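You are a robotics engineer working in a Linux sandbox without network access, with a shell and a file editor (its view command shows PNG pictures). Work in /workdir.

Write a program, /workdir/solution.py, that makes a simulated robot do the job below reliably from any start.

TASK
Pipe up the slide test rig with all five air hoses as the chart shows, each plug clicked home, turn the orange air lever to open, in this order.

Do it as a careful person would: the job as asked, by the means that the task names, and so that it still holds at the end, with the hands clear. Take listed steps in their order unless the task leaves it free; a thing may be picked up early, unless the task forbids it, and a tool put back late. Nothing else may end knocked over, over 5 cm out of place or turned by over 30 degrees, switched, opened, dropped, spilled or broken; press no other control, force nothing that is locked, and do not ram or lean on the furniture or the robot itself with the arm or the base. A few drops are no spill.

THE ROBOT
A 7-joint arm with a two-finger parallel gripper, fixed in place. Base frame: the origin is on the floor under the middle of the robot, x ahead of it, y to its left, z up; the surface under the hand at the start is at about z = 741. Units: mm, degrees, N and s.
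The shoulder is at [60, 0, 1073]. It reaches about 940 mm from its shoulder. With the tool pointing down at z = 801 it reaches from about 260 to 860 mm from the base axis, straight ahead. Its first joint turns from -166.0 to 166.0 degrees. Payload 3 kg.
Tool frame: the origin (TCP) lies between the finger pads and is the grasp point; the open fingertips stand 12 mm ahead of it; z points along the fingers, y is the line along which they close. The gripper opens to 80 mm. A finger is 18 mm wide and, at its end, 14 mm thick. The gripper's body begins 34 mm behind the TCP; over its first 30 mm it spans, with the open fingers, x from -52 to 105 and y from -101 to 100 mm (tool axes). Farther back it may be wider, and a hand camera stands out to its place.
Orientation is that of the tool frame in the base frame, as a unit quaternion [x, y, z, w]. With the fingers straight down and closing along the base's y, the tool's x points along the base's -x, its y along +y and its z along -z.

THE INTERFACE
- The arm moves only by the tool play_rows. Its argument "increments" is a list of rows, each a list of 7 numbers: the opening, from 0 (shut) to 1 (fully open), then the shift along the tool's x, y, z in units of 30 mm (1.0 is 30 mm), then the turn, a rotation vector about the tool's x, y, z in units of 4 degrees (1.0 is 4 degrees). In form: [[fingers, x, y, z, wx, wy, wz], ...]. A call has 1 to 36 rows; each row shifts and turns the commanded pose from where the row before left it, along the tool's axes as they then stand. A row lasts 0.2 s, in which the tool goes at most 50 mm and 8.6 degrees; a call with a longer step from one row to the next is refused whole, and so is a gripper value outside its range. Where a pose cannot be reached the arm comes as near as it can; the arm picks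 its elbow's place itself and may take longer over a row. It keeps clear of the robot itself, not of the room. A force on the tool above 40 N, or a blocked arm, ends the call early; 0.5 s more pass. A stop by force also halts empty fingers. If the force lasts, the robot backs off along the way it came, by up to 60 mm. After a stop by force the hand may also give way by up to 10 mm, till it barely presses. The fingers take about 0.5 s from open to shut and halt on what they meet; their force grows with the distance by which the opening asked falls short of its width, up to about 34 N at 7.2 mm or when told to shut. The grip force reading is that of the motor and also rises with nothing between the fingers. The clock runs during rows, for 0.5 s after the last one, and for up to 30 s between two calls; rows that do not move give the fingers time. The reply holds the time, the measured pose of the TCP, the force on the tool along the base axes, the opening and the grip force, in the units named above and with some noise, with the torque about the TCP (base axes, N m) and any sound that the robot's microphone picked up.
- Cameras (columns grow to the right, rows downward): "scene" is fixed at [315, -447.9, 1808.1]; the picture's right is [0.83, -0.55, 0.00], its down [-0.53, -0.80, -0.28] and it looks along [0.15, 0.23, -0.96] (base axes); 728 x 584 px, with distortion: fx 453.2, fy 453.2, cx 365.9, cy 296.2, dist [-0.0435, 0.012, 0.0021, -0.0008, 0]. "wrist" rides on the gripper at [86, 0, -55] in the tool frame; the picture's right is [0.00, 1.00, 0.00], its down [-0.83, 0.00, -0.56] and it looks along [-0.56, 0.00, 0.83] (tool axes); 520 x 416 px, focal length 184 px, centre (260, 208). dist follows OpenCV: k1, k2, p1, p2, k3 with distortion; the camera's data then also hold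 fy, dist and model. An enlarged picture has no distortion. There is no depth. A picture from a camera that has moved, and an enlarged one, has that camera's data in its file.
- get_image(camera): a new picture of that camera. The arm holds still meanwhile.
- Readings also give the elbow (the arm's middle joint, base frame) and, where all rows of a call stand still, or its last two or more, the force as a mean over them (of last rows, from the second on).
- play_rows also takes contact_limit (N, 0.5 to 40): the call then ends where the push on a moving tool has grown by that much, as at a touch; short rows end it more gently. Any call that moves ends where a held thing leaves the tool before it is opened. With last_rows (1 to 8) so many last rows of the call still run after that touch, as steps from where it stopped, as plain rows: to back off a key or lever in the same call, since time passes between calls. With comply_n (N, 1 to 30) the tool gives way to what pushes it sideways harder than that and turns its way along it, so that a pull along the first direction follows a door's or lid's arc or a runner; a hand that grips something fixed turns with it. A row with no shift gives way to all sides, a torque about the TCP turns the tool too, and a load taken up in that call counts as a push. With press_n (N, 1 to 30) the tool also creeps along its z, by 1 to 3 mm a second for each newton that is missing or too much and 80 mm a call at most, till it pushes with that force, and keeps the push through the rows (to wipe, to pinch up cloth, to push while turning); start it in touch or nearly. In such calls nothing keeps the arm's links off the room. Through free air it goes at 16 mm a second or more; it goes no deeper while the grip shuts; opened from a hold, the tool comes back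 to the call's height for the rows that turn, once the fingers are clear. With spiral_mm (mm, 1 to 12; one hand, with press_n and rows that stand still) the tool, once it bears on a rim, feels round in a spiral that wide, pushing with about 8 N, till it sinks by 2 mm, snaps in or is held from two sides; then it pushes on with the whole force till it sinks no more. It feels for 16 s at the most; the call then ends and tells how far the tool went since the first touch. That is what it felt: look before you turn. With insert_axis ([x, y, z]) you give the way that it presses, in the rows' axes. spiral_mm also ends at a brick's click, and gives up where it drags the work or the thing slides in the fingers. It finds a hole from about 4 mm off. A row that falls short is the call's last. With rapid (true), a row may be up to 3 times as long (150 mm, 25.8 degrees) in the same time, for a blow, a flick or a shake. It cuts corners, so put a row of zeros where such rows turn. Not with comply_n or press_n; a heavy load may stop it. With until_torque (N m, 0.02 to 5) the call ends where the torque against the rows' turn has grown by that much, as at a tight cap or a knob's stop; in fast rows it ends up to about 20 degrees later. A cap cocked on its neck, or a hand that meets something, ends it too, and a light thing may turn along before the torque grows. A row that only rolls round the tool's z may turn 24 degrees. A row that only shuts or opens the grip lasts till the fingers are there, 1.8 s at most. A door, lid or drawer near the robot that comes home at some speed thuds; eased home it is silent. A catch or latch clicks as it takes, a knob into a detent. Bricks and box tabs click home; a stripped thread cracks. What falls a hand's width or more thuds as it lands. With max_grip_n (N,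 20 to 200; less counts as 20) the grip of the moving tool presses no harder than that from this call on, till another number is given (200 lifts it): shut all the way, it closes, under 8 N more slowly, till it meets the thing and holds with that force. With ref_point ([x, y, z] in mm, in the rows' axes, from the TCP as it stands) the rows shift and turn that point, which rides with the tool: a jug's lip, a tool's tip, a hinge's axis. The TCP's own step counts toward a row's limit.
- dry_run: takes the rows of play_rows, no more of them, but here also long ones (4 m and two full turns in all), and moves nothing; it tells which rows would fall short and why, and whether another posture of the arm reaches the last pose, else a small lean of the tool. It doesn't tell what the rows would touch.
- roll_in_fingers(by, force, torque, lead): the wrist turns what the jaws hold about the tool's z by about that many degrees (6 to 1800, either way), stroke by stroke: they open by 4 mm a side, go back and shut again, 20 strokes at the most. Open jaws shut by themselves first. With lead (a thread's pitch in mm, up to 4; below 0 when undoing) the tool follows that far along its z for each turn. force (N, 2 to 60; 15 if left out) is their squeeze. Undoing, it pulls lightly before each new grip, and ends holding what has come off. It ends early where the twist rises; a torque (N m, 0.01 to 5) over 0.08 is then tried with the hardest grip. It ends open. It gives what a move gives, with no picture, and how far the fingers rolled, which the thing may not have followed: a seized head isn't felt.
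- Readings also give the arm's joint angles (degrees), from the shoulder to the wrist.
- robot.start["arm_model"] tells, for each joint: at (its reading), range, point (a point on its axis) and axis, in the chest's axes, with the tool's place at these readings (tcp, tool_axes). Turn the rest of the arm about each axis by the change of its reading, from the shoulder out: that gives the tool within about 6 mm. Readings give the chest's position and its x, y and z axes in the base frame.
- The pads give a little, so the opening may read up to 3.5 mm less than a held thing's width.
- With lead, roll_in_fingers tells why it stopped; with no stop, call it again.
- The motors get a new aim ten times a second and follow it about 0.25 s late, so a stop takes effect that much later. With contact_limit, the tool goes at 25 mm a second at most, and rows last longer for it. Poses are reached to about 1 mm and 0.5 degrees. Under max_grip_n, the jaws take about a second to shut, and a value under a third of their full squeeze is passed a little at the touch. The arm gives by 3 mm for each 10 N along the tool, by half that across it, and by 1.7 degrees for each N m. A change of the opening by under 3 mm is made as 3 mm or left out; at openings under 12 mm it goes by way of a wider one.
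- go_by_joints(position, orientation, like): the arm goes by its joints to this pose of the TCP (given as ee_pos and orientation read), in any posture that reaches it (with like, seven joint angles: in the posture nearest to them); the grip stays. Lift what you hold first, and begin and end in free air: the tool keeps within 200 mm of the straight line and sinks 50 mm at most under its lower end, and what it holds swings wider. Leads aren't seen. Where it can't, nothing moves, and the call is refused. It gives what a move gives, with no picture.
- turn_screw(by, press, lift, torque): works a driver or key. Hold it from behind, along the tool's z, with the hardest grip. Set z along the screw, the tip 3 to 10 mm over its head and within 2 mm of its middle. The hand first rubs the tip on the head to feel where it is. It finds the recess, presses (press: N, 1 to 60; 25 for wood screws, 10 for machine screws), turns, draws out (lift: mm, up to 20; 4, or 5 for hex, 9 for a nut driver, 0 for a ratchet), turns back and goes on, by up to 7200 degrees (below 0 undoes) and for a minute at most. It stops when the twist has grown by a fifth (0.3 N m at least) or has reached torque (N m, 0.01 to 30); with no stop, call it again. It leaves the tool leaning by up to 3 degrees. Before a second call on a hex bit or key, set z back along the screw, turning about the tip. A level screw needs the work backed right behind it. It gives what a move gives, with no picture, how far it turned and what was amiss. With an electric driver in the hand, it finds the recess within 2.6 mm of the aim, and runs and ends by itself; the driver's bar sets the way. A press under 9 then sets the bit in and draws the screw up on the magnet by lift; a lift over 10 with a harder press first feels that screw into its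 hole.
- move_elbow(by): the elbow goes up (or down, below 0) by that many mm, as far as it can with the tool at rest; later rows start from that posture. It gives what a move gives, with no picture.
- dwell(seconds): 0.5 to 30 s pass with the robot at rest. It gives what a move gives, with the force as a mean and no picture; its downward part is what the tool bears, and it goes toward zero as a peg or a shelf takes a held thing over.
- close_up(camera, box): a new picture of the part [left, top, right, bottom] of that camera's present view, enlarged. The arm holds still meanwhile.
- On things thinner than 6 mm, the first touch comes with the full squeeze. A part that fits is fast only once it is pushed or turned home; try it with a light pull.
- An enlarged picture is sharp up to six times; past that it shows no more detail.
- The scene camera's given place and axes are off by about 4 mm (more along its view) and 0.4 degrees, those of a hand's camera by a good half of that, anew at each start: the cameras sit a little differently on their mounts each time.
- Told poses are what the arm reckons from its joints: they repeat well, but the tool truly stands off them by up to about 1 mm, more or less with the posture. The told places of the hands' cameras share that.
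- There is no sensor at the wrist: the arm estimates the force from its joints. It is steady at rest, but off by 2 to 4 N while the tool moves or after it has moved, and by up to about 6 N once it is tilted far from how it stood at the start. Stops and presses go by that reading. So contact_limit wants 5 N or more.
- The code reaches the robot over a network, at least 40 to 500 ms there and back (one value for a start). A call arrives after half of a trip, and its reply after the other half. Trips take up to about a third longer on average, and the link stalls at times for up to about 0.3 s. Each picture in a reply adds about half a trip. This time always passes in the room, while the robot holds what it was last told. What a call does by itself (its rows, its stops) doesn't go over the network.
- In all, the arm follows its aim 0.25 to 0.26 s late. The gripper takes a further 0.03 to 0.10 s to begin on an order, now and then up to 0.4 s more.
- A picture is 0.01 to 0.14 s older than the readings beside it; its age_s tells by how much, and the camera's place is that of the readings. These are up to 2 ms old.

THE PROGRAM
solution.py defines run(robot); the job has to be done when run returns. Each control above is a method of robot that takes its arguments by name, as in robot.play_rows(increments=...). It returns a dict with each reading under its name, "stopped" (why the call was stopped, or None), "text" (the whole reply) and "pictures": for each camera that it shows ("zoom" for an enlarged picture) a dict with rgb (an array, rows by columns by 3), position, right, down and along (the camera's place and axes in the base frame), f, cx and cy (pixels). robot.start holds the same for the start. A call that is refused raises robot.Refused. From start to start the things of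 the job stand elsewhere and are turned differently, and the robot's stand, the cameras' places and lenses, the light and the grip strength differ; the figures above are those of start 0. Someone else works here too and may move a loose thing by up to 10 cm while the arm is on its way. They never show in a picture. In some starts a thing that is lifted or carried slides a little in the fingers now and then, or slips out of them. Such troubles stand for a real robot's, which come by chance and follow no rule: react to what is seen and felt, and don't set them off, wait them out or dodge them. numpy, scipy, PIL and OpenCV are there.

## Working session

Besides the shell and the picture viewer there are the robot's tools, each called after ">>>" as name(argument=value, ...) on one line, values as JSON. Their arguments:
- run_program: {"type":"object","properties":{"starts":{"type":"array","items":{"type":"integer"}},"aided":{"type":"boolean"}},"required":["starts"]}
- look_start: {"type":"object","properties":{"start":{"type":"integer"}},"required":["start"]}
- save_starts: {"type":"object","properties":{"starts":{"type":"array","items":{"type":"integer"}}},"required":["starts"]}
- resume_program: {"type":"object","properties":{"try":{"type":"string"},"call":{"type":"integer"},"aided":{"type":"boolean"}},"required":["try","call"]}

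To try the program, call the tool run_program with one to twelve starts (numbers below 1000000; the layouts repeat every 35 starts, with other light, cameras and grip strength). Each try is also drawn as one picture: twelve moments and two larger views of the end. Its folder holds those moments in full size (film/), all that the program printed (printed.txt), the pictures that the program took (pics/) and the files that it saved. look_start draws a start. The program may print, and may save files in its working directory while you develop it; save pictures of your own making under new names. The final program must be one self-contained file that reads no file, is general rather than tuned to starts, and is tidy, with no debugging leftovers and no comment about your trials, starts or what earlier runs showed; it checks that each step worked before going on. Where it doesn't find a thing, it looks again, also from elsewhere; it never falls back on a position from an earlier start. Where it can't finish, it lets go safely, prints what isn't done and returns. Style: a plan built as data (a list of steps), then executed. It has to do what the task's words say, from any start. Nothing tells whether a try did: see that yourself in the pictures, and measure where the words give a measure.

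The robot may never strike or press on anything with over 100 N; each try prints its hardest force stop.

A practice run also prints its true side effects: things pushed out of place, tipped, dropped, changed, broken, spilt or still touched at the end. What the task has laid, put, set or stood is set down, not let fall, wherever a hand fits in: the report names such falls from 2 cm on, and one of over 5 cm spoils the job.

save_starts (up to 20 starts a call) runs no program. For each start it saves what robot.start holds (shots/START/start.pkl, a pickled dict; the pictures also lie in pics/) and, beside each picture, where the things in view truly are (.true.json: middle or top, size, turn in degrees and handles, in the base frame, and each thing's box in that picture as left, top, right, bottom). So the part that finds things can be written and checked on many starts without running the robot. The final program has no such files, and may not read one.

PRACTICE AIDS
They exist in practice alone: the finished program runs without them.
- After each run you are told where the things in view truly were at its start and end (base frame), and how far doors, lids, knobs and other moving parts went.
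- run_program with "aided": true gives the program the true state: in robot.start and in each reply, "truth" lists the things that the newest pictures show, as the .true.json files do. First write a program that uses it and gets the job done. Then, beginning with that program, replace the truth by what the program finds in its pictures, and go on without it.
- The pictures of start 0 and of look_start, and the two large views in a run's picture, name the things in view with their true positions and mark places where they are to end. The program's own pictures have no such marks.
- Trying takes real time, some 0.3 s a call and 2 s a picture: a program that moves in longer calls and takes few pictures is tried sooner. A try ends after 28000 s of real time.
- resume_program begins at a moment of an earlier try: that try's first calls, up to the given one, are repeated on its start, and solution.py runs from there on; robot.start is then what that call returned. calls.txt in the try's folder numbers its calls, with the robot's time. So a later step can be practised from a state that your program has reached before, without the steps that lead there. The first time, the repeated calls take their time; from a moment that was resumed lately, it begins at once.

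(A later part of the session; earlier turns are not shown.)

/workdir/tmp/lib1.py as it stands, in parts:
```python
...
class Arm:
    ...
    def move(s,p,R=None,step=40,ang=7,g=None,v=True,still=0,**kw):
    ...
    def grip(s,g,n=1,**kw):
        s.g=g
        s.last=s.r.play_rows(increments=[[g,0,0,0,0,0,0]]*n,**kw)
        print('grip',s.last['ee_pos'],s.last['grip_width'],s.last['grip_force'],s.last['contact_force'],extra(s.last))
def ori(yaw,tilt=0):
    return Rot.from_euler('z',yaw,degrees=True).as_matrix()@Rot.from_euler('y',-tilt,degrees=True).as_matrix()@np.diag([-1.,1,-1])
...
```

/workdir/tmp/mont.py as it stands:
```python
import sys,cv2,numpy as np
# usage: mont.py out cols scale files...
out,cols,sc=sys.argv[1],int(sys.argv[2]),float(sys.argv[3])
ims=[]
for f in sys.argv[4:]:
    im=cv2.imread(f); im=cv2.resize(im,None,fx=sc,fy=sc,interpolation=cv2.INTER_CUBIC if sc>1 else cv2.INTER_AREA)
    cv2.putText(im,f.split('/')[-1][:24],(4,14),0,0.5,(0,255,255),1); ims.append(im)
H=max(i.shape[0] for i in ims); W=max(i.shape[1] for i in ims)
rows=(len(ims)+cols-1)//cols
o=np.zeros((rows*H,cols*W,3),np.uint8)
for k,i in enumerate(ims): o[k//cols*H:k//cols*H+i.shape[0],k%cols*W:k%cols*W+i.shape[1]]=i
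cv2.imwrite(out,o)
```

>>> run_program(starts=[6], aided=true)

```text
start 6: the program ran to its end; ended at 104 s after 62 calls; force stops 1, the hardest at 43 N; side effects: none; picture: runs/011_start6/film.png
truly, at the start (base frame, mm): red air hose middle [288.0, -57.0, 739.0]; red hose plug middle [324.0, -231.0, 748.0], turned -159.0 degrees; red hose plug middle [365.0, -215.0, 748.0], turned -159.0 degrees; yellow air hose middle [390.0, 15.0, 744.0]; yellow hose plug middle [441.0, -113.0, 748.0], turned -149.0 degrees; yellow hose plug middle [479.0, -90.0, 748.0], turned -149.0 degrees; blue air hose middle [482.0, 107.0, 745.0]; blue hose plug middle [474.0, 4.0, 748.0], turned -172.0 degrees; blue hose plug middle [518.0, 10.0, 748.0], turned -172.0 degrees; yellow air hose middle [473.0, -379.0, 744.0]; yellow hose plug middle [456.0, -243.0, 748.0], turned -2.0 degrees; yellow hose plug middle [500.0, -244.0, 748.0], turned -2.0 degrees; blue air hose middle [526.0, -473.0, 745.0]; blue hose plug middle [510.0, -371.0, 748.0], turned -4.0 degrees; blue hose plug middle [554.0, -374.0, 748.0], turned -4.0 degrees; orange air lever middle [636.0, 104.0, 836.0], turned to 0.0 degrees (shut 0.0, open 90.0)
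truly, at the end (base frame, mm): red air hose middle [288.0, -57.0, 739.0]; red hose plug middle [324.0, -231.0, 748.0], turned -159.0 degrees; red hose plug middle [365.0, -215.0, 748.0], turned -159.0 degrees; yellow air hose middle [390.0, 15.0, 744.0]; yellow hose plug middle [441.0, -113.0, 748.0], turned -149.0 degrees; yellow hose plug middle [479.0, -90.0, 748.0], turned -149.0 degrees; blue air hose middle [483.0, 107.0, 745.0]; blue hose plug middle [479.0, 5.0, 748.0], turned -174.0 degrees; blue hose plug middle [518.0, 10.0, 748.0], turned -172.0 degrees; yellow air hose middle [473.0, -379.0, 744.0]; yellow hose plug middle [456.0, -243.0, 748.0], turned -2.0 degrees; yellow hose plug middle [500.0, -244.0, 748.0], turned -2.0 degrees; blue air hose middle [526.0, -473.0, 745.0]; blue hose plug middle [510.0, -371.0, 748.0], turned -4.0 degrees; blue hose plug middle [554.0, -374.0, 748.0], turned -4.0 degrees; orange air lever middle [599.0, 140.0, 836.0], turned to 90.0 degrees (shut 0.0, open 90.0)
truly, parts that move: orange air lever turns from 0 (shut) to 90 (open) degrees: 0 at the start, 0 to 90 on the way, 90 at the end
 err [ 4.05 -0.36 11.3 ] [-0.1  0.7  0. ] F [0.1, -0.6, 1.3] w 0.0 
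    up 54.9 [12.4, 11.0, -9.9, 146.8, 4.5, 23.5, 80.0] [199.9, 16.0, 1368.1]
move [490.  10. 826.] err [ 4.  -0.8 11.4] [0.  0.9 0.1] F [1.1, -2.6, 0.1] w 0.0 
    turned 58.1 [0.6, 9.0, 0.6, 149.3, -0.1, 22.5, 1.1] [190.9, 2.0, 1372.1]
    elbow 59.2 [0.7, 9.0, 0.5, 149.3, -0.1, 22.5, 1.4] [190.9, 2.0, 1372.1]
out of reach, approached as far as the arm can: row 1 [ 4.  -0.9 11.4]
move [545. -40. 790.] err [ 3.6 -1.2 10.5] [ 0.   0.9 -0.1] F [0.9, -0.3, 1.5] w 0.0 
    front 60.8 [-3.8, 21.1, -0.9, 137.9, 0.7, 21.9, -5.1] [250.0, -14.1, 1338.1]
   T blue hose plug [479.0, 5.0, 748.0] -174.0 90 
   T blue hose plug [518.0, 10.0, 748.0] -172.0 90 
   T blue hose plug [510.0, -371.0, 748.0] -4.0 90 
   T blue hose plug [554.0, -374.0, 748.0] -4.0 90 
move [599.  -40.5 789. ] err [ 0.9 -0.6 10.2] [ 0.   0.9 -0.1] F [-6.9, -1.7, 3.8] w 0.0 
move [590.  -40.5 789. ] err [ 3.4 -0.4 10.2] [ 0.   0.9 -0.1] F [0.2, -1.5, 2.2] w 0.0 
grip [593.5, -40.9, 799.3] 23.9 0.1 [0.2, -1.7, 2.0] 
move [590.  -40.5 860. ] err [ 3.9 -0.1  9.7] [ 0.   0.9 -0.1] F [0.1, -1.2, 0.7] w 23.9 
    survey 72.1 [-10.8, -9.4, -7.9, 125.7, -5.1, 75.4, -16.8] [85.9, -16.9, 1398.0]
   T blue hose plug [479.0, 5.0, 748.0] -174.0 90 
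   T blue hose plug [518.0, 10.0, 748.0] -172.0 90 
   T blue hose plug [510.0, -371.0, 748.0] -4.0 90 
   T blue hose plug [554.0, -374.0, 748.0] -4.0 90 
    gbj 76.2 [-33.2, 6.7, -4.2, 138.9, 0.7, 34.3, -128.1] [156.1, -69.9, 1377.0]
 [450.3, -300.1, 900.1]
move [ 450. -300.  890.] err [0.3 0.2 0.3] [-0.2  0.   0. ] F [0.8, -0.2, 0.3] w 23.9 
move [636.  94. 920.] err [ 0.1  0.4 -1.2] [-0.3  0.2 -0.2] F [0.8, -2.0, 1.3] w 31.9 
move [636.  94. 845.] err [-0.4  0.2  0. ] [-0.2  0.   0. ] F [-0.3, -1.0, 0.2] w 31.9 
grip [635.6, 94.0, 845.1] 15.8 30.5 [-0.9, -1.1, 0.1] 
    lever 83.3 [-5.2, 26.4, 14.4, 119.9, -11.5, 35.0, -72.8] [272.9, 1.0, 1320.9]
1 [0.7, -0.6, 0.8] [0.06, 0.42, 0.08] 
2 [2.9, -2.1, -0.8] [-0.17, 0.03, -0.08] 
3 [1.1, -3.1, -0.6] [0.21, -0.17, 0.21] 
4 [1.4, -4.3, 0.3] [0.32, -0.13, 0.04] 
5 [4.1, -4.9, -1.2] [0.19, 0.36, -0.1] 
6 [5.3, -3.7, -1.1] [0.27, 0.03, 0.02] 
7 [3.6, -2.1, -0.1] [-0.03, -0.09, -0.22] 
8 [4.6, -4.4, 1.9] [-0.1, 0.08, 0.15] 
9 [4.5, -6.0, 2.6] [0.25, 0.18, 0.07] 
10 [3.3, -12.6, 3.8] [0.01, 0.06, 0.82] 
grip [590.4, 139.6, 845.4] 31.5 0.0 [0.2, -0.6, 1.4] 
move [590.06 142.41 925.  ] err [-0.76  0.89  0.1 ] [-0.  -0.2  0.3] F [-1.0, -0.6, -0.9] w 31.5
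```

```bash
cd /workdir; R=$(ls -d runs/*start6 | tail -1); grep -v -E "\-37[14]" $R/printed.txt | cut -c1-230 | head -32; python3 tmp/mont.py tmp/m.png 3 1 $R/pics/*zoom.png
```

```text
    start 2.8 [-5.6, -3.6, -8.2, 142.8, -0.7, 40.8, -13.1] [120.0, -18.0, 1394.1]
slide 826.2 [0.0, 0.0, -0.1]
valve 834.2 [-0.9, -1.8, 1.5]
coil 838.1 [1.1, -0.8, 1.6]
hub 835.1 [-0.6, -0.8, 1.7]
handle 845.2 [0.5, -2.5, 1.5]
move [502.45  12.86 834.5 ] err [ 0.95 -0.46  0.6 ] [0.1 0.2 0.1] F [-1.1, -1.1, -0.4] w 52.1 
    pre 47.8 [10.7, 10.5, -8.4, 148.0, 4.4, 21.9, 80.2] [197.9, 13.9, 1369.0]
move [502.45  12.86 750.5 ] err [ 1.55 -0.36 16.2 ] [-0.   0.3  0.4] F [0.3, -0.7, 3.0] w 52.1 stopped in row 3: the force on the tool changed by as much as was asked; the commanded pose now lies on the row's line, as far along as
move [502.45  12.86 754.5 ] err [ 3.75  0.04 11.7 ] [-0.   0.3  0. ] F [4.8, -1.4, 28.4] w 51.1 
    down 51.7 [9.0, 23.1, -5.5, 144.7, 9.1, 13.2, 76.7] [257.8, 23.0, 1331.0]
grip [505.6, 13.3, 766.4] 48.6 0.2 [-1.6, -0.6, 6.1] stopped in row 1: the force on the tool passed its limit at 43 N (the readings are from after the stop); the commanded pose is now the measured one
   T blue hose plug [478.0, 4.0, 748.0] -174.0 90 
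   T blue hose plug [518.0, 10.0, 748.0] -172.0 90 
move [502.45  12.86 824.5 ] err [ 4.05 -0.36 11.3 ] [-0.1  0.7  0. ] F [0.1, -0.6, 1.3] w 0.0 
    up 54.9 [12.4, 11.0, -9.9, 146.8, 4.5, 23.5, 80.0] [199.9, 16.0, 1368.1]
move [490.  10. 826.] err [ 4.  -0.8 11.4] [0.  0.9 0.1] F [1.1, -2.6, 0.1] w 0.0 
    turned 58.1 [0.6, 9.0, 0.6, 149.3, -0.1, 22.5, 1.1] [190.9, 2.0, 1372.1]
    elbow 59.2 [0.7, 9.0, 0.5, 149.3, -0.1, 22.5, 1.4] [190.9, 2.0, 1372.1]
out of reach, approached as far as the arm can: row 1 [ 4.  -0.9 11.4]
move [545. -40. 790.] err [ 3.6 -1.2 10.5] [ 0.   0.9 -0.1] F [0.9, -0.3, 1.5] w 0.0 
    front 60.8 [-3.8, 21.1, -0.9, 137.9, 0.7, 21.9, -5.1] [250.0, -14.1, 1338.1]
   T blue hose plug [479.0, 5.0, 748.0] -174.0 90 
   T blue hose plug [518.0, 10.0, 748.0] -172.0 90 
move [599.  -40.5 789. ] err [ 0.9 -0.6 10.2] [ 0.   0.9 -0.1] F [-6.9, -1.7, 3.8] w 0.0 
move [590.  -40.5 789. ] err [ 3.4 -0.4 10.2] [ 0.   0.9 -0.1] F [0.2, -1.5, 2.2] w 0.0 
grip [593.5, -40.9, 799.3] 23.9 0.1 [0.2, -1.7, 2.0] 
move [590.  -40.5 860. ] err [ 3.9 -0.1  9.7] [ 0.   0.9 -0.1] F [0.1, -1.2, 0.7] w 23.9 
    survey 72.1 [-10.8, -9.4, -7.9, 125.7, -5.1, 75.4, -16.8] [85.9, -16.9, 1398.0]
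   T blue hose plug [479.0, 5.0, 748.0] -174.0 90 
   T blue hose plug [518.0, 10.0, 748.0] -172.0 90 
    gbj 76.2 [-33.2, 6.7, -4.2, 138.9, 0.7, 34.3, -128.1] [156.1, -69.9, 1377.0]
```

View /workdir/tmp/m.png

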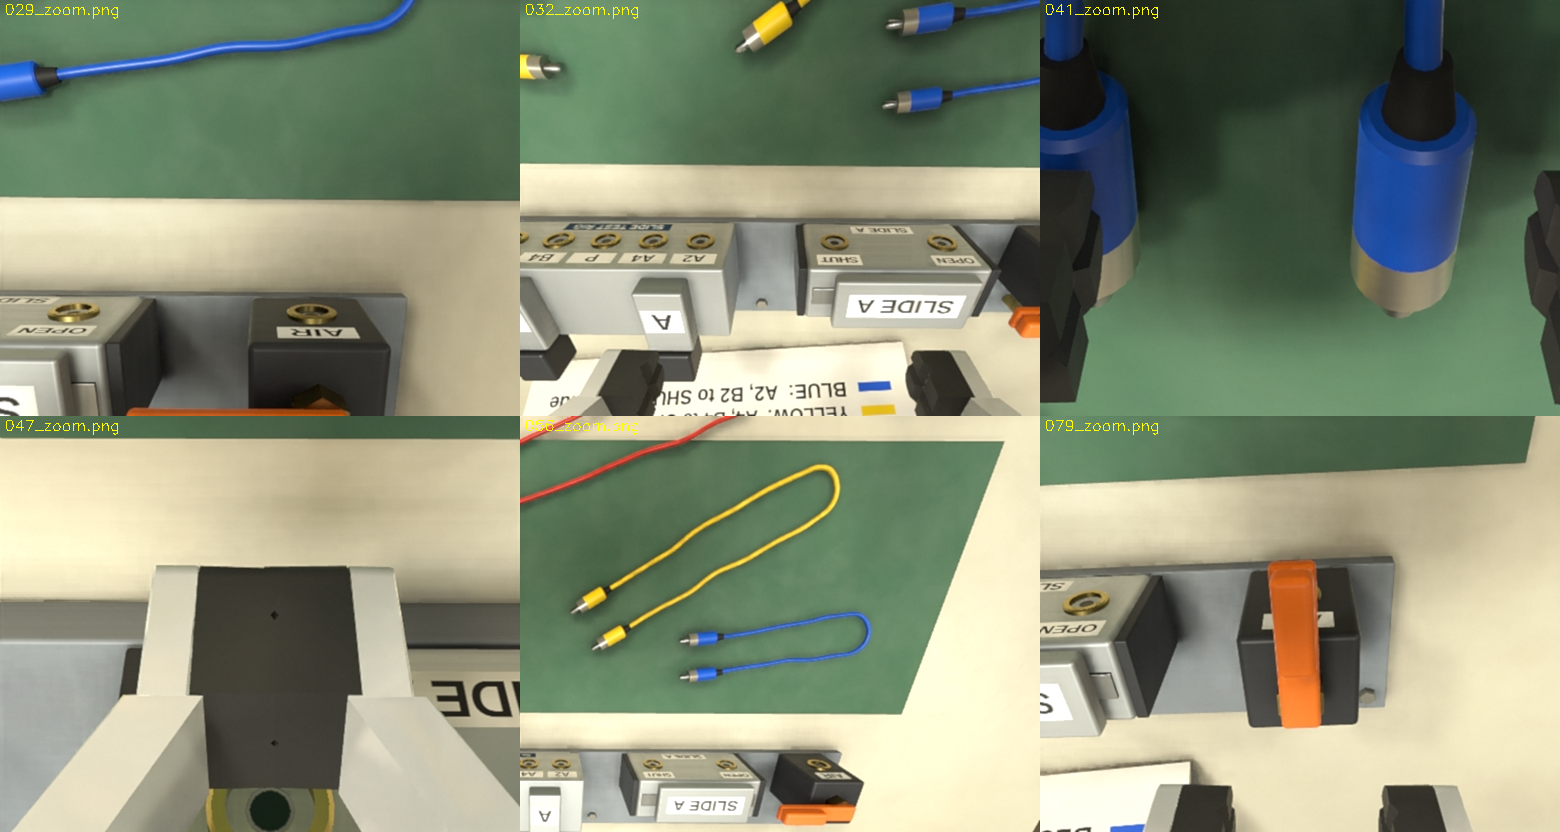

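```bash
cd /workdir; cat tmp/lib1.py > solution.py; cat >> solution.py <<'E'
def run(robot):
    a=Arm(robot)
    W=lambda a_,u,z:np.array([610+a_,-210+u,z])
    def T(col,tag,near):
        t=robot.get_image(camera='scene')['truth']+robot.get_image(camera='wrist')['truth']
        print(tag,a.p-W(0,0,0),a.last['joint angles'],sorted({(int(x['centre'][0]-610),int(x['centre'][1]+210),int(x['centre'][2]),int((x['yaw']+270)%360-180),x['tilt']) for x in t if x['name']==col+' hose plug' and near(x['centre'][1]+210)}))
    def job(col,c,hd,port,Q,H,near):
        d=np.array([np.cos(np.radians(hd)),np.sin(np.radians(hd)),0])
        g=np.array([*c,756.])-5*d; tl=10
        a.move(g+[0,0,150],ori(0,tl),g=0.33,v=0); a.move(g+[0,0,60],ori(hd,tl),v=0);a.move(g+[0,0,8],v=0); a.move(g,v=0,contact_limit=8); a.grip(0)
        a.move(g+[0,0,80],v=0); a.move(W(Q[0],Q[1],741+H*.6),ori(0,tl),step=25,v=0); T(col,'mid',near)
        a.move(W(Q[0],Q[1],741+H),step=25,v=0,still=5); T(col,'top',near)
        a.move(W(Q[0],Q[1],741+H-90),step=15,v=0); T(col,'touch',near)
        a.move(W(Q[0]-40,port,741+(H-90)/2),step=20,v=0); T(col,'half',near)
        a.move(W(-65,port,800),step=20,v=0); 
        a.move(W(-36,port-.5,789.3),still=1,v=0); a.move(W(-11,port-.5,789.3),step=2,still=1); a.move(W(-20,port-.5,789),v=0); a.grip(0.3); a.move(W(-20,port,880),v=0)
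        a.move(W(-130,50,1070),ori(0,-12),v=0); T(col,'end',near); robot.close_up(camera='wrist',box=[60,0,460,320])
    job('blue',(474,4),-82,70,(-70,200),420,lambda u:u>0)
    job('yellow',(441,-113),-59,35,(-90,290),600,lambda u:u>0)
    job('yellow',(456,-243),88,-35,(-110,-270),600,lambda u:u<0)
E
```

```text
(no output)
```

>>> run_program(starts=[6], aided=true)

```text
start 6: the program ran to its end; ended at 129 s after 84 calls; force stops 0; side effects: none; picture: runs/012_start6/film.png
truly, at the start (base frame, mm): red air hose middle [288.0, -57.0, 739.0]; red hose plug middle [324.0, -231.0, 748.0], turned -159.0 degrees; red hose plug middle [365.0, -215.0, 748.0], turned -159.0 degrees; yellow air hose middle [390.0, 15.0, 744.0]; yellow hose plug middle [441.0, -113.0, 748.0], turned -149.0 degrees; yellow hose plug middle [479.0, -90.0, 748.0], turned -149.0 degrees; blue air hose middle [482.0, 107.0, 745.0]; blue hose plug middle [474.0, 4.0, 748.0], turned -172.0 degrees; blue hose plug middle [518.0, 10.0, 748.0], turned -172.0 degrees; yellow air hose middle [473.0, -379.0, 744.0]; yellow hose plug middle [456.0, -243.0, 748.0], turned -2.0 degrees; yellow hose plug middle [500.0, -244.0, 748.0], turned -2.0 degrees; blue air hose middle [526.0, -473.0, 745.0]; blue hose plug middle [510.0, -371.0, 748.0], turned -4.0 degrees; blue hose plug middle [554.0, -374.0, 748.0], turned -4.0 degrees; orange air lever middle [636.0, 104.0, 836.0], turned to 0.0 degrees (shut 0.0, open 90.0)
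truly, at the end (base frame, mm): red air hose middle [288.0, -57.0, 739.0]; red hose plug middle [324.0, -231.0, 748.0], turned -159.0 degrees; red hose plug middle [365.0, -215.0, 748.0], turned -159.0 degrees; yellow air hose middle [484.0, -137.0, 750.0]; yellow hose plug middle [597.0, -175.0, 781.0], turned -89.0 degrees; yellow hose plug middle [490.0, 75.0, 749.0], turned -17.0 degrees; blue air hose middle [540.0, -209.0, 761.0]; blue hose plug middle [483.0, -141.0, 749.0], turned -174.0 degrees; blue hose plug middle [480.0, -202.0, 749.0], turned 52.0 degrees; yellow air hose middle [453.0, -293.0, 752.0]; yellow hose plug middle [597.0, -245.0, 782.0], turned -90.0 degrees; yellow hose plug middle [453.0, -504.0, 749.0], turned -167.0 degrees; blue air hose middle [526.0, -473.0, 745.0]; blue hose plug middle [510.0, -371.0, 748.0], turned -4.0 degrees; blue hose plug middle [554.0, -374.0, 748.0], turned -4.0 degrees; orange air lever middle [636.0, 104.0, 836.0], turned to 0.0 degrees (shut 0.0, open 90.0)
truly, parts that move: orange air lever turns from 0 (shut) to 90 (open) degrees: 0 at the start, 0 to 0 on the way, 0 at the end
] [14.1, -20.9, -13.8, 129.6, -5.6, 60.8, 3.4] [(-156, 186, 817, 146, 8), (-86, 219, 814, 147, 18), (-65, 200, 1153, -1, 92)]
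touch [ -70.  200. 1071.] [13.7, -16.6, -14.5, 139.3, -5.4, 46.8, 3.0] [(-85, 206, 754, 145, 63), (-65, 200, 1062, 0, 92), (-65, 200, 1063, 0, 92)]
half [-110.   70.  906.] [9.6, -0.3, -27.2, 150.9, 7.6, 19.8, -24.4] [(-105, 70, 898, -1, 93), (-80, 206, 749, 36, 90)]
move [ 599.  -140.5  789.3] err [-6.8 -0.5 -0.6] [ 0.   0.7 -0.2] F [-21.7, -1.0, 4.4] w 11.8 heard: snap
grip [592.1, -140.9, 788.5] 23.8 0.1 [-1.6, -2.7, -0.8] 
end [-130.   50. 1070.] [15.5, -12.1, -33.1, 128.1, -10.1, 73.8, -12.2] [(-78, 204, 749, 20, 90), (-14, 70, 781, 0, 94)]
grip [438.0, -109.0, 758.8] 11.8 30.9 [-3.1, -2.0, 0.5] 
mid [ -90.  290. 1101.] [43.3, -23.6, -30.4, 137.9, -17.5, 54.1, 23.3] [(-115, 130, 749, 116, 90), (-82, 291, 1095, 1, 94), (-81, 291, 1095, 1, 94)]
top [ -90.  290. 1341.] [45.8, -21.9, -26.3, 101.4, -13.0, 88.7, 19.6] [(-121, 295, 853, 168, 3), (-110, 181, 867, 170, 16), (-81, 291, 1334, 1, 94)]
touch [ -90.  290. 1251.] [45.6, -25.9, -27.5, 117.8, -15.5, 76.3, 22.1] [(-130, 319, 765, 162, 4), (-116, 233, 767, 169, 11), (-81, 291, 1245, 1, 94)]
half [-130.   35.  996.] [36.0, -26.2, -60.8, 147.4, -29.7, 40.2, -1.9] [(-132, 288, 749, 78, 90), (-121, 36, 990, 1, 94)]
move [ 599.  -175.5  789.3] err [-9.5  0.1 -2. ] [-0.1  1.3 -0.1] F [-31.6, 4.2, 6.2] w 11.8 heard: snap
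grip [590.3, -175.6, 788.4] 23.8 0.1 [-1.0, 0.9, 0.7] 
end [-130.   50. 1070.] [96.0, 20.8, -120.1, 127.7, 12.8, 74.5, -31.9] [(-120, 285, 749, 73, 90), (-13, 35, 781, 1, 92)]
grip [456.0, -248.0, 756.6] 11.8 30.7 [0.4, -0.2, 0.9] 
mid [-110. -270. 1101.] [89.0, -18.8, -132.6, 98.2, -7.5, 62.2, -42.9] [(-107, -33, 749, 88, 90), (-104, -269, 1093, 0, 89)]
top [-110. -270. 1341.] [104.8, -31.0, -130.7, 43.9, -18.5, 105.0, -38.2] [(-165, -331, 862, -100, 8), (-131, -203, 862, -103, 11), (-103, -269, 1333, 0, 90)]
touch [-110. -270. 1251.] [90.7, -20.1, -129.1, 75.2, -9.1, 84.2, -40.6] [(-160, -312, 769, -100, 5), (-143, -249, 767, -102, 5), (-103, -269, 1242, 0, 90)]
half [-150.  -35.  996.] [93.5, 17.8, -125.4, 144.2, 30.4, 41.6, -54.0] [(-165, -295, 749, -84, 90), (-142, -33, 986, 0, 90)]
move [ 599.  -245.5  789.3] err [-7.9  0.2  0.6] [ 0.   0.9 -0.3] F [-30.9, 2.4, 11.6] w 11.6 heard: snap
grip [591.0, -245.3, 789.8] 23.6 0.0 [0.9, -0.8, -0.3] 
end [-130.   50. 1070.] [100.8, 18.4, -123.8, 127.9, 10.3, 73.6, -29.8] [(-157, -294, 749, -77, 90), (-13, -35, 782, 0, 91)]
```

```bash
cd /workdir; R=$(ls -d runs/*start6 | tail -1); head -8 $R/printed.txt | cut -c1-230; python3 tmp/mont.py tmp/m.png 3 1.2 $R/pics/*zoom.png
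```

```text
grip [473.3, 7.8, 755.8] 12.0 30.7 [-0.6, -0.7, 0.2] 
mid [-70. 200. 993.] [15.3, -9.6, -16.9, 145.0, -4.3, 34.3, 2.0] [(-81, 204, 749, 28, 90), (-73, 200, 749, 43, 90), (-65, 200, 985, -1, 90)]
top [ -70.  200. 1161.] [14.1, -20.9, -13.8, 129.6, -5.6, 60.8, 3.4] [(-156, 186, 817, 146, 8), (-86, 219, 814, 147, 18), (-65, 200, 1153, -1, 92)]
touch [ -70.  200. 1071.] [13.7, -16.6, -14.5, 139.3, -5.4, 46.8, 3.0] [(-85, 206, 754, 145, 63), (-65, 200, 1062, 0, 92), (-65, 200, 1063, 0, 92)]
half [-110.   70.  906.] [9.6, -0.3, -27.2, 150.9, 7.6, 19.8, -24.4] [(-105, 70, 898, -1, 93), (-80, 206, 749, 36, 90)]
move [ 599.  -140.5  789.3] err [-6.8 -0.5 -0.6] [ 0.   0.7 -0.2] F [-21.7, -1.0, 4.4] w 11.8 heard: snap
grip [592.1, -140.9, 788.5] 23.8 0.1 [-1.6, -2.7, -0.8] 
end [-130.   50. 1070.] [15.5, -12.1, -33.1, 128.1, -10.1, 73.8, -12.2] [(-78, 204, 749, 20, 90), (-14, 70, 781, 0, 94)]
```

View /workdir/tmp/m.png

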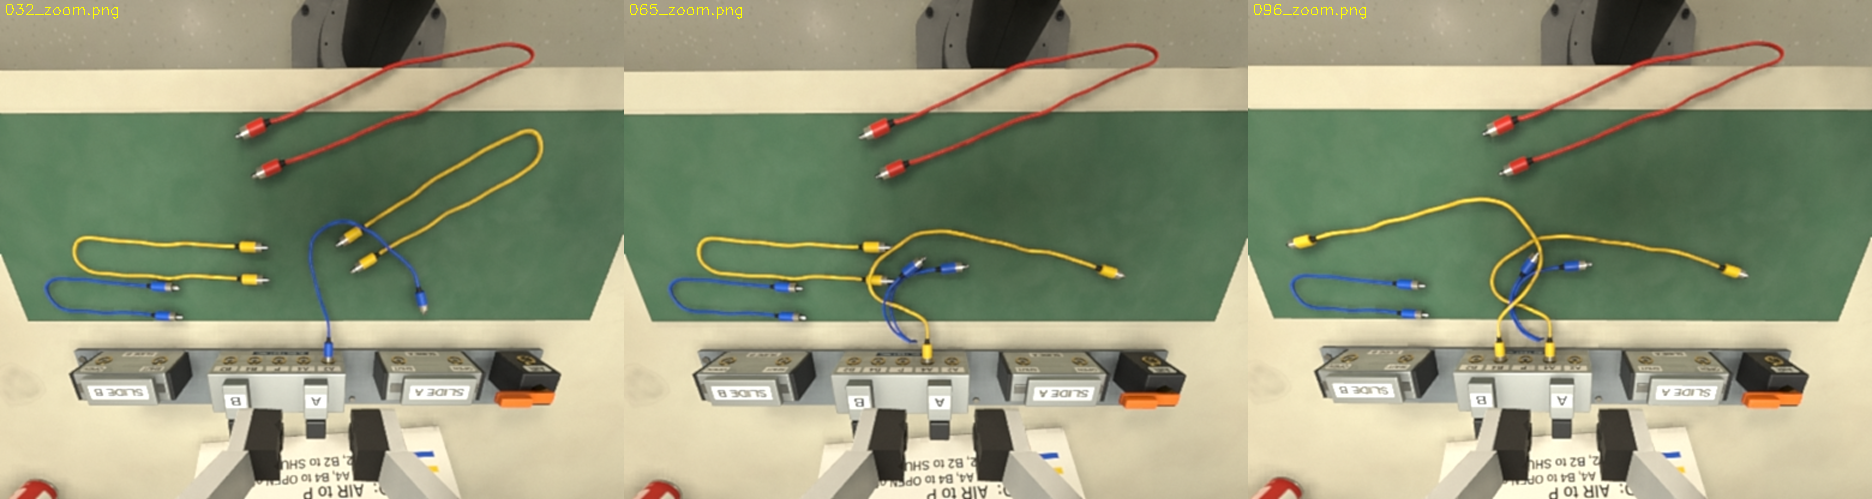

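```bash
cd /workdir; ls; ls tmp runs; cat tmp/lib1.py; cat tmp/kin.py; cat tmp/geo.py; cat tmp/lay.py
```

```text
pics
runs
shots
solution.py
start0
tmp
runs:
002_start1
004_start6
005_start6
006_start6
007_start6
008_start6
009_start11
009_start28
009_start4
009_start6
010_start11
010_start4
010_start6
011_start6
012_start6

tmp:
a.py
collect.py
geo.py
kin.py
lay.py
lib0.py
lib1.py
m.png
m2.png
mont.py
sheet.py
sheet0.png
sheet1.png
sheet2.png
sheet3.png
sheet4.png
sheet5.png
import numpy as np, pickle
from scipy.spatial.transform import Rotation as Rot
np.set_printoptions(precision=2,suppress=True,linewidth=200)
class Arm:
    def __init__(s,robot,g=None):
        s.r=robot; s.last=robot.start; s.g=(1.0 if robot.start['grip_width']>70 else 0.0) if g is None else g
        s.p,s.R=s.pose()
    def pose(s):
        return np.array(s.last['ee_pos'],float),Rot.from_quat(s.last['orientation']).as_matrix()
    def rows(s,p,R,step=40,ang=7):
        p0,R0=s.p,s.R
        rv=Rot.from_matrix(R0.T@R).as_rotvec()
        n=int(max(1,np.ceil(np.linalg.norm(p-p0)/step),np.ceil(np.degrees(np.linalg.norm(rv))/ang)))
        out=[]
        for i in range(n):
            Ri=R0@Rot.from_rotvec(rv*i/n).as_matrix()
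            out.append([s.g,*(Ri.T@(p-p0)/n/30),*(np.degrees(rv)/n/4)])
        return [[float(v) for v in r] for r in out]
    def move(s,p,R=None,step=40,ang=7,g=None,v=True,still=0,**kw):
        p=np.array(p,float); R=s.R if R is None else R
        if g is not None: s.g=g
        rows=s.rows(p,R,step,ang)+[[s.g,0,0,0,0,0,0]]*still
        while rows:
            s.last=s.r.play_rows(increments=rows[:36],**kw); rows=rows[36:]
            if s.last['stopped']: break
        q,Q=s.pose()
        s.p,s.R=(q,Q) if s.last['stopped'] or 'press_n' in kw or 'comply_n' in kw else (p,R)
        if v: print('move',p,'err',q-p,np.degrees(Rot.from_matrix(Q@R.T).as_rotvec()).round(1),'F',s.last['contact_force'],'w',s.last['grip_width'],extra(s.last))
        return s.last
    def grip(s,g,n=1,**kw):
        s.g=g
        s.last=s.r.play_rows(increments=[[g,0,0,0,0,0,0]]*n,**kw)
        print('grip',s.last['ee_pos'],s.last['grip_width'],s.last['grip_force'],s.last['contact_force'],extra(s.last))
def ori(yaw,tilt=0):
    return Rot.from_euler('z',yaw,degrees=True).as_matrix()@Rot.from_euler('y',-tilt,degrees=True).as_matrix()@np.diag([-1.,1,-1])
def tr(r,col=''):
    for t in r['truth']:
        if col in t['name'] and 'lever' not in t['name'] and 'chart' not in t['name']: print('   T',t['name'],t['centre'],t.get('yaw'),t.get('tilt'),t.get('corners',''))
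def extra(r):
    return ' / '.join(l for l in r['text'].split('\n') if not l.startswith(('chest','elbow','joint','orient','stops so','time','ee_pos','contact_f','moment','grip_','mean force')))
import numpy as np
from scipy.spatial.transform import Rotation as Rot
class Kin:
    def __init__(s,start):
        m=start['arm_model']; s.q0=np.array(m['at']); s.rng=np.array(m['range']); c=np.array(start['chest position'])
        s.pt=np.array(m['point'])+c; s.ax=np.array(m['axis']); s.ax/=np.linalg.norm(s.ax,axis=1)[:,None]
        s.p=np.array(m['tcp'])+c; s.R=np.array(m['tool_axes']).T
    def fk(s,q):
        R=np.eye(3);t=np.zeros(3);A=[];P=[]
        Rs=Rot.from_rotvec(s.ax*np.radians(q-s.q0)[:,None]).as_matrix()
        for i in range(7):
            A.append(R@s.ax[i]);P.append(R@s.pt[i]+t)
            t=t+R@(s.pt[i]-Rs[i]@s.pt[i]);R=R@Rs[i]
        p=R@s.p+t;A=np.array(A)
        return p,R@s.R,np.vstack([np.cross(A,p-np.array(P)).T,A.T*200]),np.array(P)
    def ik(s,p,R,q3=0):
        az=np.degrees(np.arctan2(p[1],p[0]-60)); yaw=np.degrees(np.arctan2(-R[1,0],-R[0,0]))
        q=np.array([az,25,q3,120,0,35,(az-yaw+225)%360-225.])
        for _ in range(80):
            a,B,J,_=s.fk(q); e=np.r_[p-a,200*Rot.from_matrix(R@B.T).as_rotvec()]
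            if np.linalg.norm(e)<.5: break
            J[:,2]=0
            q=q+np.clip(np.degrees(J.T@np.linalg.solve(J@J.T+100*np.eye(6),e)),-15,15)
        return q,np.linalg.norm(e)
import json,numpy as np,cv2
np.set_printoptions(precision=2,suppress=True,linewidth=200)
def load(p):
    c=json.load(open(p+'.json')); c={k:(np.array(v,float) if isinstance(v,list) else v) for k,v in c.items()}
    c['rgb']=cv2.imread(p+'.png')[:,:,::-1].copy(); return c
def ray(c,u,v):
    d=c['along']+c['right']*(u-c['cx'])/c['f']+c['down']*(v-c['cy'])/c['f']; return d/np.linalg.norm(d)
def hit(c,u,v,ax,val):
    d=ray(c,u,v); return c['position']+d*(val-c['position'][ax])/d[ax]
def tri(obs):
    A=np.zeros((3,3));b=np.zeros(3)
    for c,u,v in obs:
        d=ray(c,u,v);M=np.eye(3)-np.outer(d,d);A+=M;b+=M@c['position']
    return np.linalg.solve(A,b)
import pickle,json,numpy as np,cv2
def rigframe(s):
    t=json.load(open(f'shots/{s}/pics/000_scene.true.json'))['things']
    L=[x for x in t if 'lever' in x['name']][0]
    p=np.array(L['pivot']);h=np.array(L['handles'][0]); d=(p-h)[:2]
    yaw=np.round((np.degrees(np.arctan2(d[1],d[0]))-90)/45)*45
    c,s_=np.cos(np.radians(yaw)),np.sin(np.radians(yaw))
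    A=np.array([c,s_,0]);U=np.array([-s_,c,0])
    return p*[1,1,0]-26*A-350*U,A,U,yaw,t
def proj(c,P):
    q=(P-c['position'])@np.array([c['right'],c['down'],c['along']]).T
    x,y=q[...,0]/q[...,2],q[...,1]/q[...,2]
    if 'dist' in c:
        k1,k2,p1,p2,k3=c['dist'];r=x*x+y*y;k=1+k1*r+k2*r*r+k3*r**3
        x,y=x*k+2*p1*x*y+p2*(r+2*x*x),y*k+p1*(r+2*y*y)+2*p2*x*y
    return x*c['f']+c['cx'],y*c.get('fy',c['f'])+c['cy']
if __name__=='__main__':
  ims=[]
  for s in range(35):
    O,A,U,yaw,t=rigframe(s)
    d=pickle.load(open(f'shots/{s}/start.pkl','rb'));c=d['pictures']['scene']
    uu,aa=np.meshgrid(np.arange(480,-480,-2.),np.arange(40,-400,-2.))
    P=O+aa[...,None]*A+uu[...,None]*U+[0,0,744]
    x,y=proj(c,P)
    im=cv2.remap(c['rgb'],x.astype('f4'),y.astype('f4'),cv2.INTER_LINEAR)
    cv2.putText(im,str(s),(5,25),0,0.8,(255,0,0),2); ims.append(im)
    print(s,yaw,'base at a,u',int(-O@A),int(-O@U),[(x['name'][0],int((x['centre']-O)@A),int((x['centre']-O)@U),int((x['yaw']+90-yaw+180)%360-180)) for x in t if 'plug' in x['name']])
  ims.append(ims[0]*0)
  cv2.imwrite('tmp/m.png',np.vstack([np.hstack(ims[4*k:4*k+4]) for k in range(9)])[:,:,::-1])
```

```bash
cd /workdir; cat solution.py; cat shots/6/pics/000_scene.true.json | head -c 5000
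```

```text
import numpy as np, pickle
from scipy.spatial.transform import Rotation as Rot
np.set_printoptions(precision=2,suppress=True,linewidth=200)
class Arm:
    def __init__(s,robot,g=None):
        s.r=robot; s.last=robot.start; s.g=(1.0 if robot.start['grip_width']>70 else 0.0) if g is None else g
        s.p,s.R=s.pose()
    def pose(s):
        return np.array(s.last['ee_pos'],float),Rot.from_quat(s.last['orientation']).as_matrix()
    def rows(s,p,R,step=40,ang=7):
        p0,R0=s.p,s.R
        rv=Rot.from_matrix(R0.T@R).as_rotvec()
        n=int(max(1,np.ceil(np.linalg.norm(p-p0)/step),np.ceil(np.degrees(np.linalg.norm(rv))/ang)))
        out=[]
        for i in range(n):
            Ri=R0@Rot.from_rotvec(rv*i/n).as_matrix()
            out.append([s.g,*(Ri.T@(p-p0)/n/30),*(np.degrees(rv)/n/4)])
        return [[float(v) for v in r] for r in out]
    def move(s,p,R=None,step=40,ang=7,g=None,v=True,still=0,**kw):
        p=np.array(p,float); R=s.R if R is None else R
        if g is not None: s.g=g
        rows=s.rows(p,R,step,ang)+[[s.g,0,0,0,0,0,0]]*still
        while rows:
            s.last=s.r.play_rows(increments=rows[:36],**kw); rows=rows[36:]
            if s.last['stopped']: break
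        q,Q=s.pose()
        s.p,s.R=(q,Q) if s.last['stopped'] or 'press_n' in kw or 'comply_n' in kw else (p,R)
        if v: print('move',p,'err',q-p,np.degrees(Rot.from_matrix(Q@R.T).as_rotvec()).round(1),'F',s.last['contact_force'],'w',s.last['grip_width'],extra(s.last))
        return s.last
    def grip(s,g,n=1,**kw):
        s.g=g
        s.last=s.r.play_rows(increments=[[g,0,0,0,0,0,0]]*n,**kw)
        print('grip',s.last['ee_pos'],s.last['grip_width'],s.last['grip_force'],s.last['contact_force'],extra(s.last))
def ori(yaw,tilt=0):
    return Rot.from_euler('z',yaw,degrees=True).as_matrix()@Rot.from_euler('y',-tilt,degrees=True).as_matrix()@np.diag([-1.,1,-1])
def tr(r,col=''):
    for t in r['truth']:
        if col in t['name'] and 'lever' not in t['name'] and 'chart' not in t['name']: print('   T',t['name'],t['centre'],t.get('yaw'),t.get('tilt'),t.get('corners',''))
def extra(r):
    return ' / '.join(l for l in r['text'].split('\n') if not l.startswith(('chest','elbow','joint','orient','stops so','time','ee_pos','contact_f','moment','grip_','mean force')))
def run(robot):
    a=Arm(robot)
    W=lambda a_,u,z:np.array([610+a_,-210+u,z])
    def T(col,tag,near):
        t=robot.get_image(camera='scene')['truth']+robot.get_image(camera='wrist')['truth']
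        print(tag,a.p-W(0,0,0),a.last['joint angles'],sorted({(int(x['centre'][0]-610),int(x['centre'][1]+210),int(x['centre'][2]),int((x['yaw']+270)%360-180),x['tilt']) for x in t if x['name']==col+' hose plug' and near(x['centre'][1]+210)}))
    def job(col,c,hd,port,Q,H,near):
        d=np.array([np.cos(np.radians(hd)),np.sin(np.radians(hd)),0])
        g=np.array([*c,756.])-5*d; tl=10
        a.move(g+[0,0,150],ori(0,tl),g=0.33,v=0); a.move(g+[0,0,60],ori(hd,tl),v=0);a.move(g+[0,0,8],v=0); a.move(g,v=0,contact_limit=8); a.grip(0)
        a.move(g+[0,0,80],v=0); a.move(W(Q[0],Q[1],741+H*.6),ori(0,tl),step=25,v=0); T(col,'mid',near)
        a.move(W(Q[0],Q[1],741+H),step=25,v=0,still=5); T(col,'top',near)
        a.move(W(Q[0],Q[1],741+H-90),step=15,v=0); T(col,'touch',near)
        a.move(W(Q[0]-40,port,741+(H-90)/2),step=20,v=0); T(col,'half',near)
        a.move(W(-65,port,800),step=20,v=0); 
        a.move(W(-36,port-.5,789.3),still=1,v=0); a.move(W(-11,port-.5,789.3),step=2,still=1); a.move(W(-20,port-.5,789),v=0); a.grip(0.3); a.move(W(-20,port,880),v=0)
        a.move(W(-130,50,1070),ori(0,-12),v=0); T(col,'end',near); robot.close_up(camera='wrist',box=[60,0,460,320])
    job('blue',(474,4),-82,70,(-70,200),420,lambda u:u>0)
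    job('yellow',(441,-113),-59,35,(-90,290),600,lambda u:u>0)
    job('yellow',(456,-243),88,-35,(-110,-270),600,lambda u:u<0)
{"time_s": 0.0, "things": [{"name": "red air hose", "centre": [288.0, -57.0, 739.0], "corners": [[235.0, 74.0, 712.0], [316.0, -211.0, 748.0], [358.0, -196.0, 748.0], [254.0, 82.0, 734.0]], "top_z": 748.0, "box": [251, 368, 420, 445]}, {"name": "red hose plug", "centre": [324.0, -231.0, 748.0], "size": [13.0, 13.0, 46.0], "yaw": -159.0, "tilt": 90, "foot_top_z": [739.0, 757.0], "box": [420, 382, 444, 395]}, {"name": "red hose plug", "centre": [365.0, -215.0, 748.0], "size": [13.0, 13.0, 46.0], "yaw": -159.0, "tilt": 90, "foot_top_z": [739.0, 757.0], "box": [410, 358, 435, 371]}, {"name": "yellow air hose", "centre": [390.0, 15.0, 744.0], "corners": [[326.0, 95.0, 744.0], [431.0, -95.0, 748.0], [468.0, -72.0, 748.0], [353.0, 110.0, 744.0]], "top_z": 748.0, "box": [234, 307, 352, 393]}, {"name": "yellow hose plug", "centre": [441.0, -113.0, 748.0], "size": [13.0, 13.0, 46.0], "yaw": -149.0, "tilt": 90, "foot_top_z": [742.0, 755.0], "box": [351, 315, 373, 331]}, {"name": "yellow hose plug", "centre": [479.0, -90.0, 748.0], "size": [13.0, 13.0, 46.0], "yaw": -149.0, "tilt": 90, "foot_top_z": [742.0, 755.0], "box": [337, 294, 360, 310]}, {"name": "blue air hose", "centre": [482.0, 107.0, 745.0], "corners": [[457.0, 171.0, 744.0], [471.0, 25.0, 748.0], [515.0, 31.0, 748.0], [485.0, 180.0, 744.0]], "top_z": 748.0, "box": [195, 282, 283, 321]}, {"name": "blue hose plug", "centre": [474.0, 4.0, 748.0], "size": [13.0, 13.0, 46.0], "yaw": -172.0, "tilt": 90, "foot_top_z": [742.0, 755.0], "box": [283, 300, 309, 310]}, {"name": "blue hose plug", "centre": [518.0, 10.0, 748.0], "size": [13.0, 13.0, 46.0], "yaw": -172.0, "tilt": 90, "foot_top_z": [742.0, 755.0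], "box": [279, 276, 305, 285]}, {"name": "yellow air hose", "centre": [473.0, -379.0, 744.0], "corners": [[452.0, -479.0, 744.0], [482.0, -480.0, 744.0], [499.0, -265.0, 748.0], [456.0, -263.0, 748.0]], "top_z": 748.0, "box": [449, 285, 573, 318]}, {"name": "yellow hose plug", "centre": [456.0, -243.0, 748.0], "size": [13.0, 13.0, 46.0], "yaw": -2.0, "tilt": 90, "foot_top_z": [742.0, 755.0], "box": [423, 309, 449, 316]}, {"name": "yellow hose plug", "centre": [500.0, -244.0, 748.0], "size": [13.0, 13.0, 46.0], "yaw": -2.0, "tilt": 90, "foot_top_z": [742.0, 755.0], "box": [423, 284, 449, 291]}, {"name": "blue air hose", "centre": [526.0, -473.0, 745.0], "corners": [[507.0, -537.0, 744.0], [538.0, -536.0, 744.0], [553.0, -395.0, 748.0], [509.0, -392.0, 748.0]], "top_z": 748.0, "box": [521, 256, 603, 286]}, {"name": "blue hose plug", "centre": [510.0, -371.0, 748.0], "size": [13.0, 13.0, 46.0], "yaw": -4.0, "tilt": 90, "foot_top_z": [742.0, 755.0], "box": [495, 276, 521, 285]}, {"name": "blue hose plug", "centre": [554.0, -374.0, 748.0], "size": [13.0, 13.0, 46.0], "yaw": -4.0, "tilt": 90, "foot_top_z": [742.0, 755.0], "box": [495, 252, 521, 260]}, {"name": "orange air lever", "centre": [636.0, 104.0, 836.0], "handles": [[636.0, 94.0, 839.0]], "moves": "turns", "axis": [0.0, 0.0, -1.0], "pivot": [636.0, 140.0, 832.0], "now": 0.0, "shut_open": [0.0, 90.0], "box": [203, 197, 248, 209]}]}
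```

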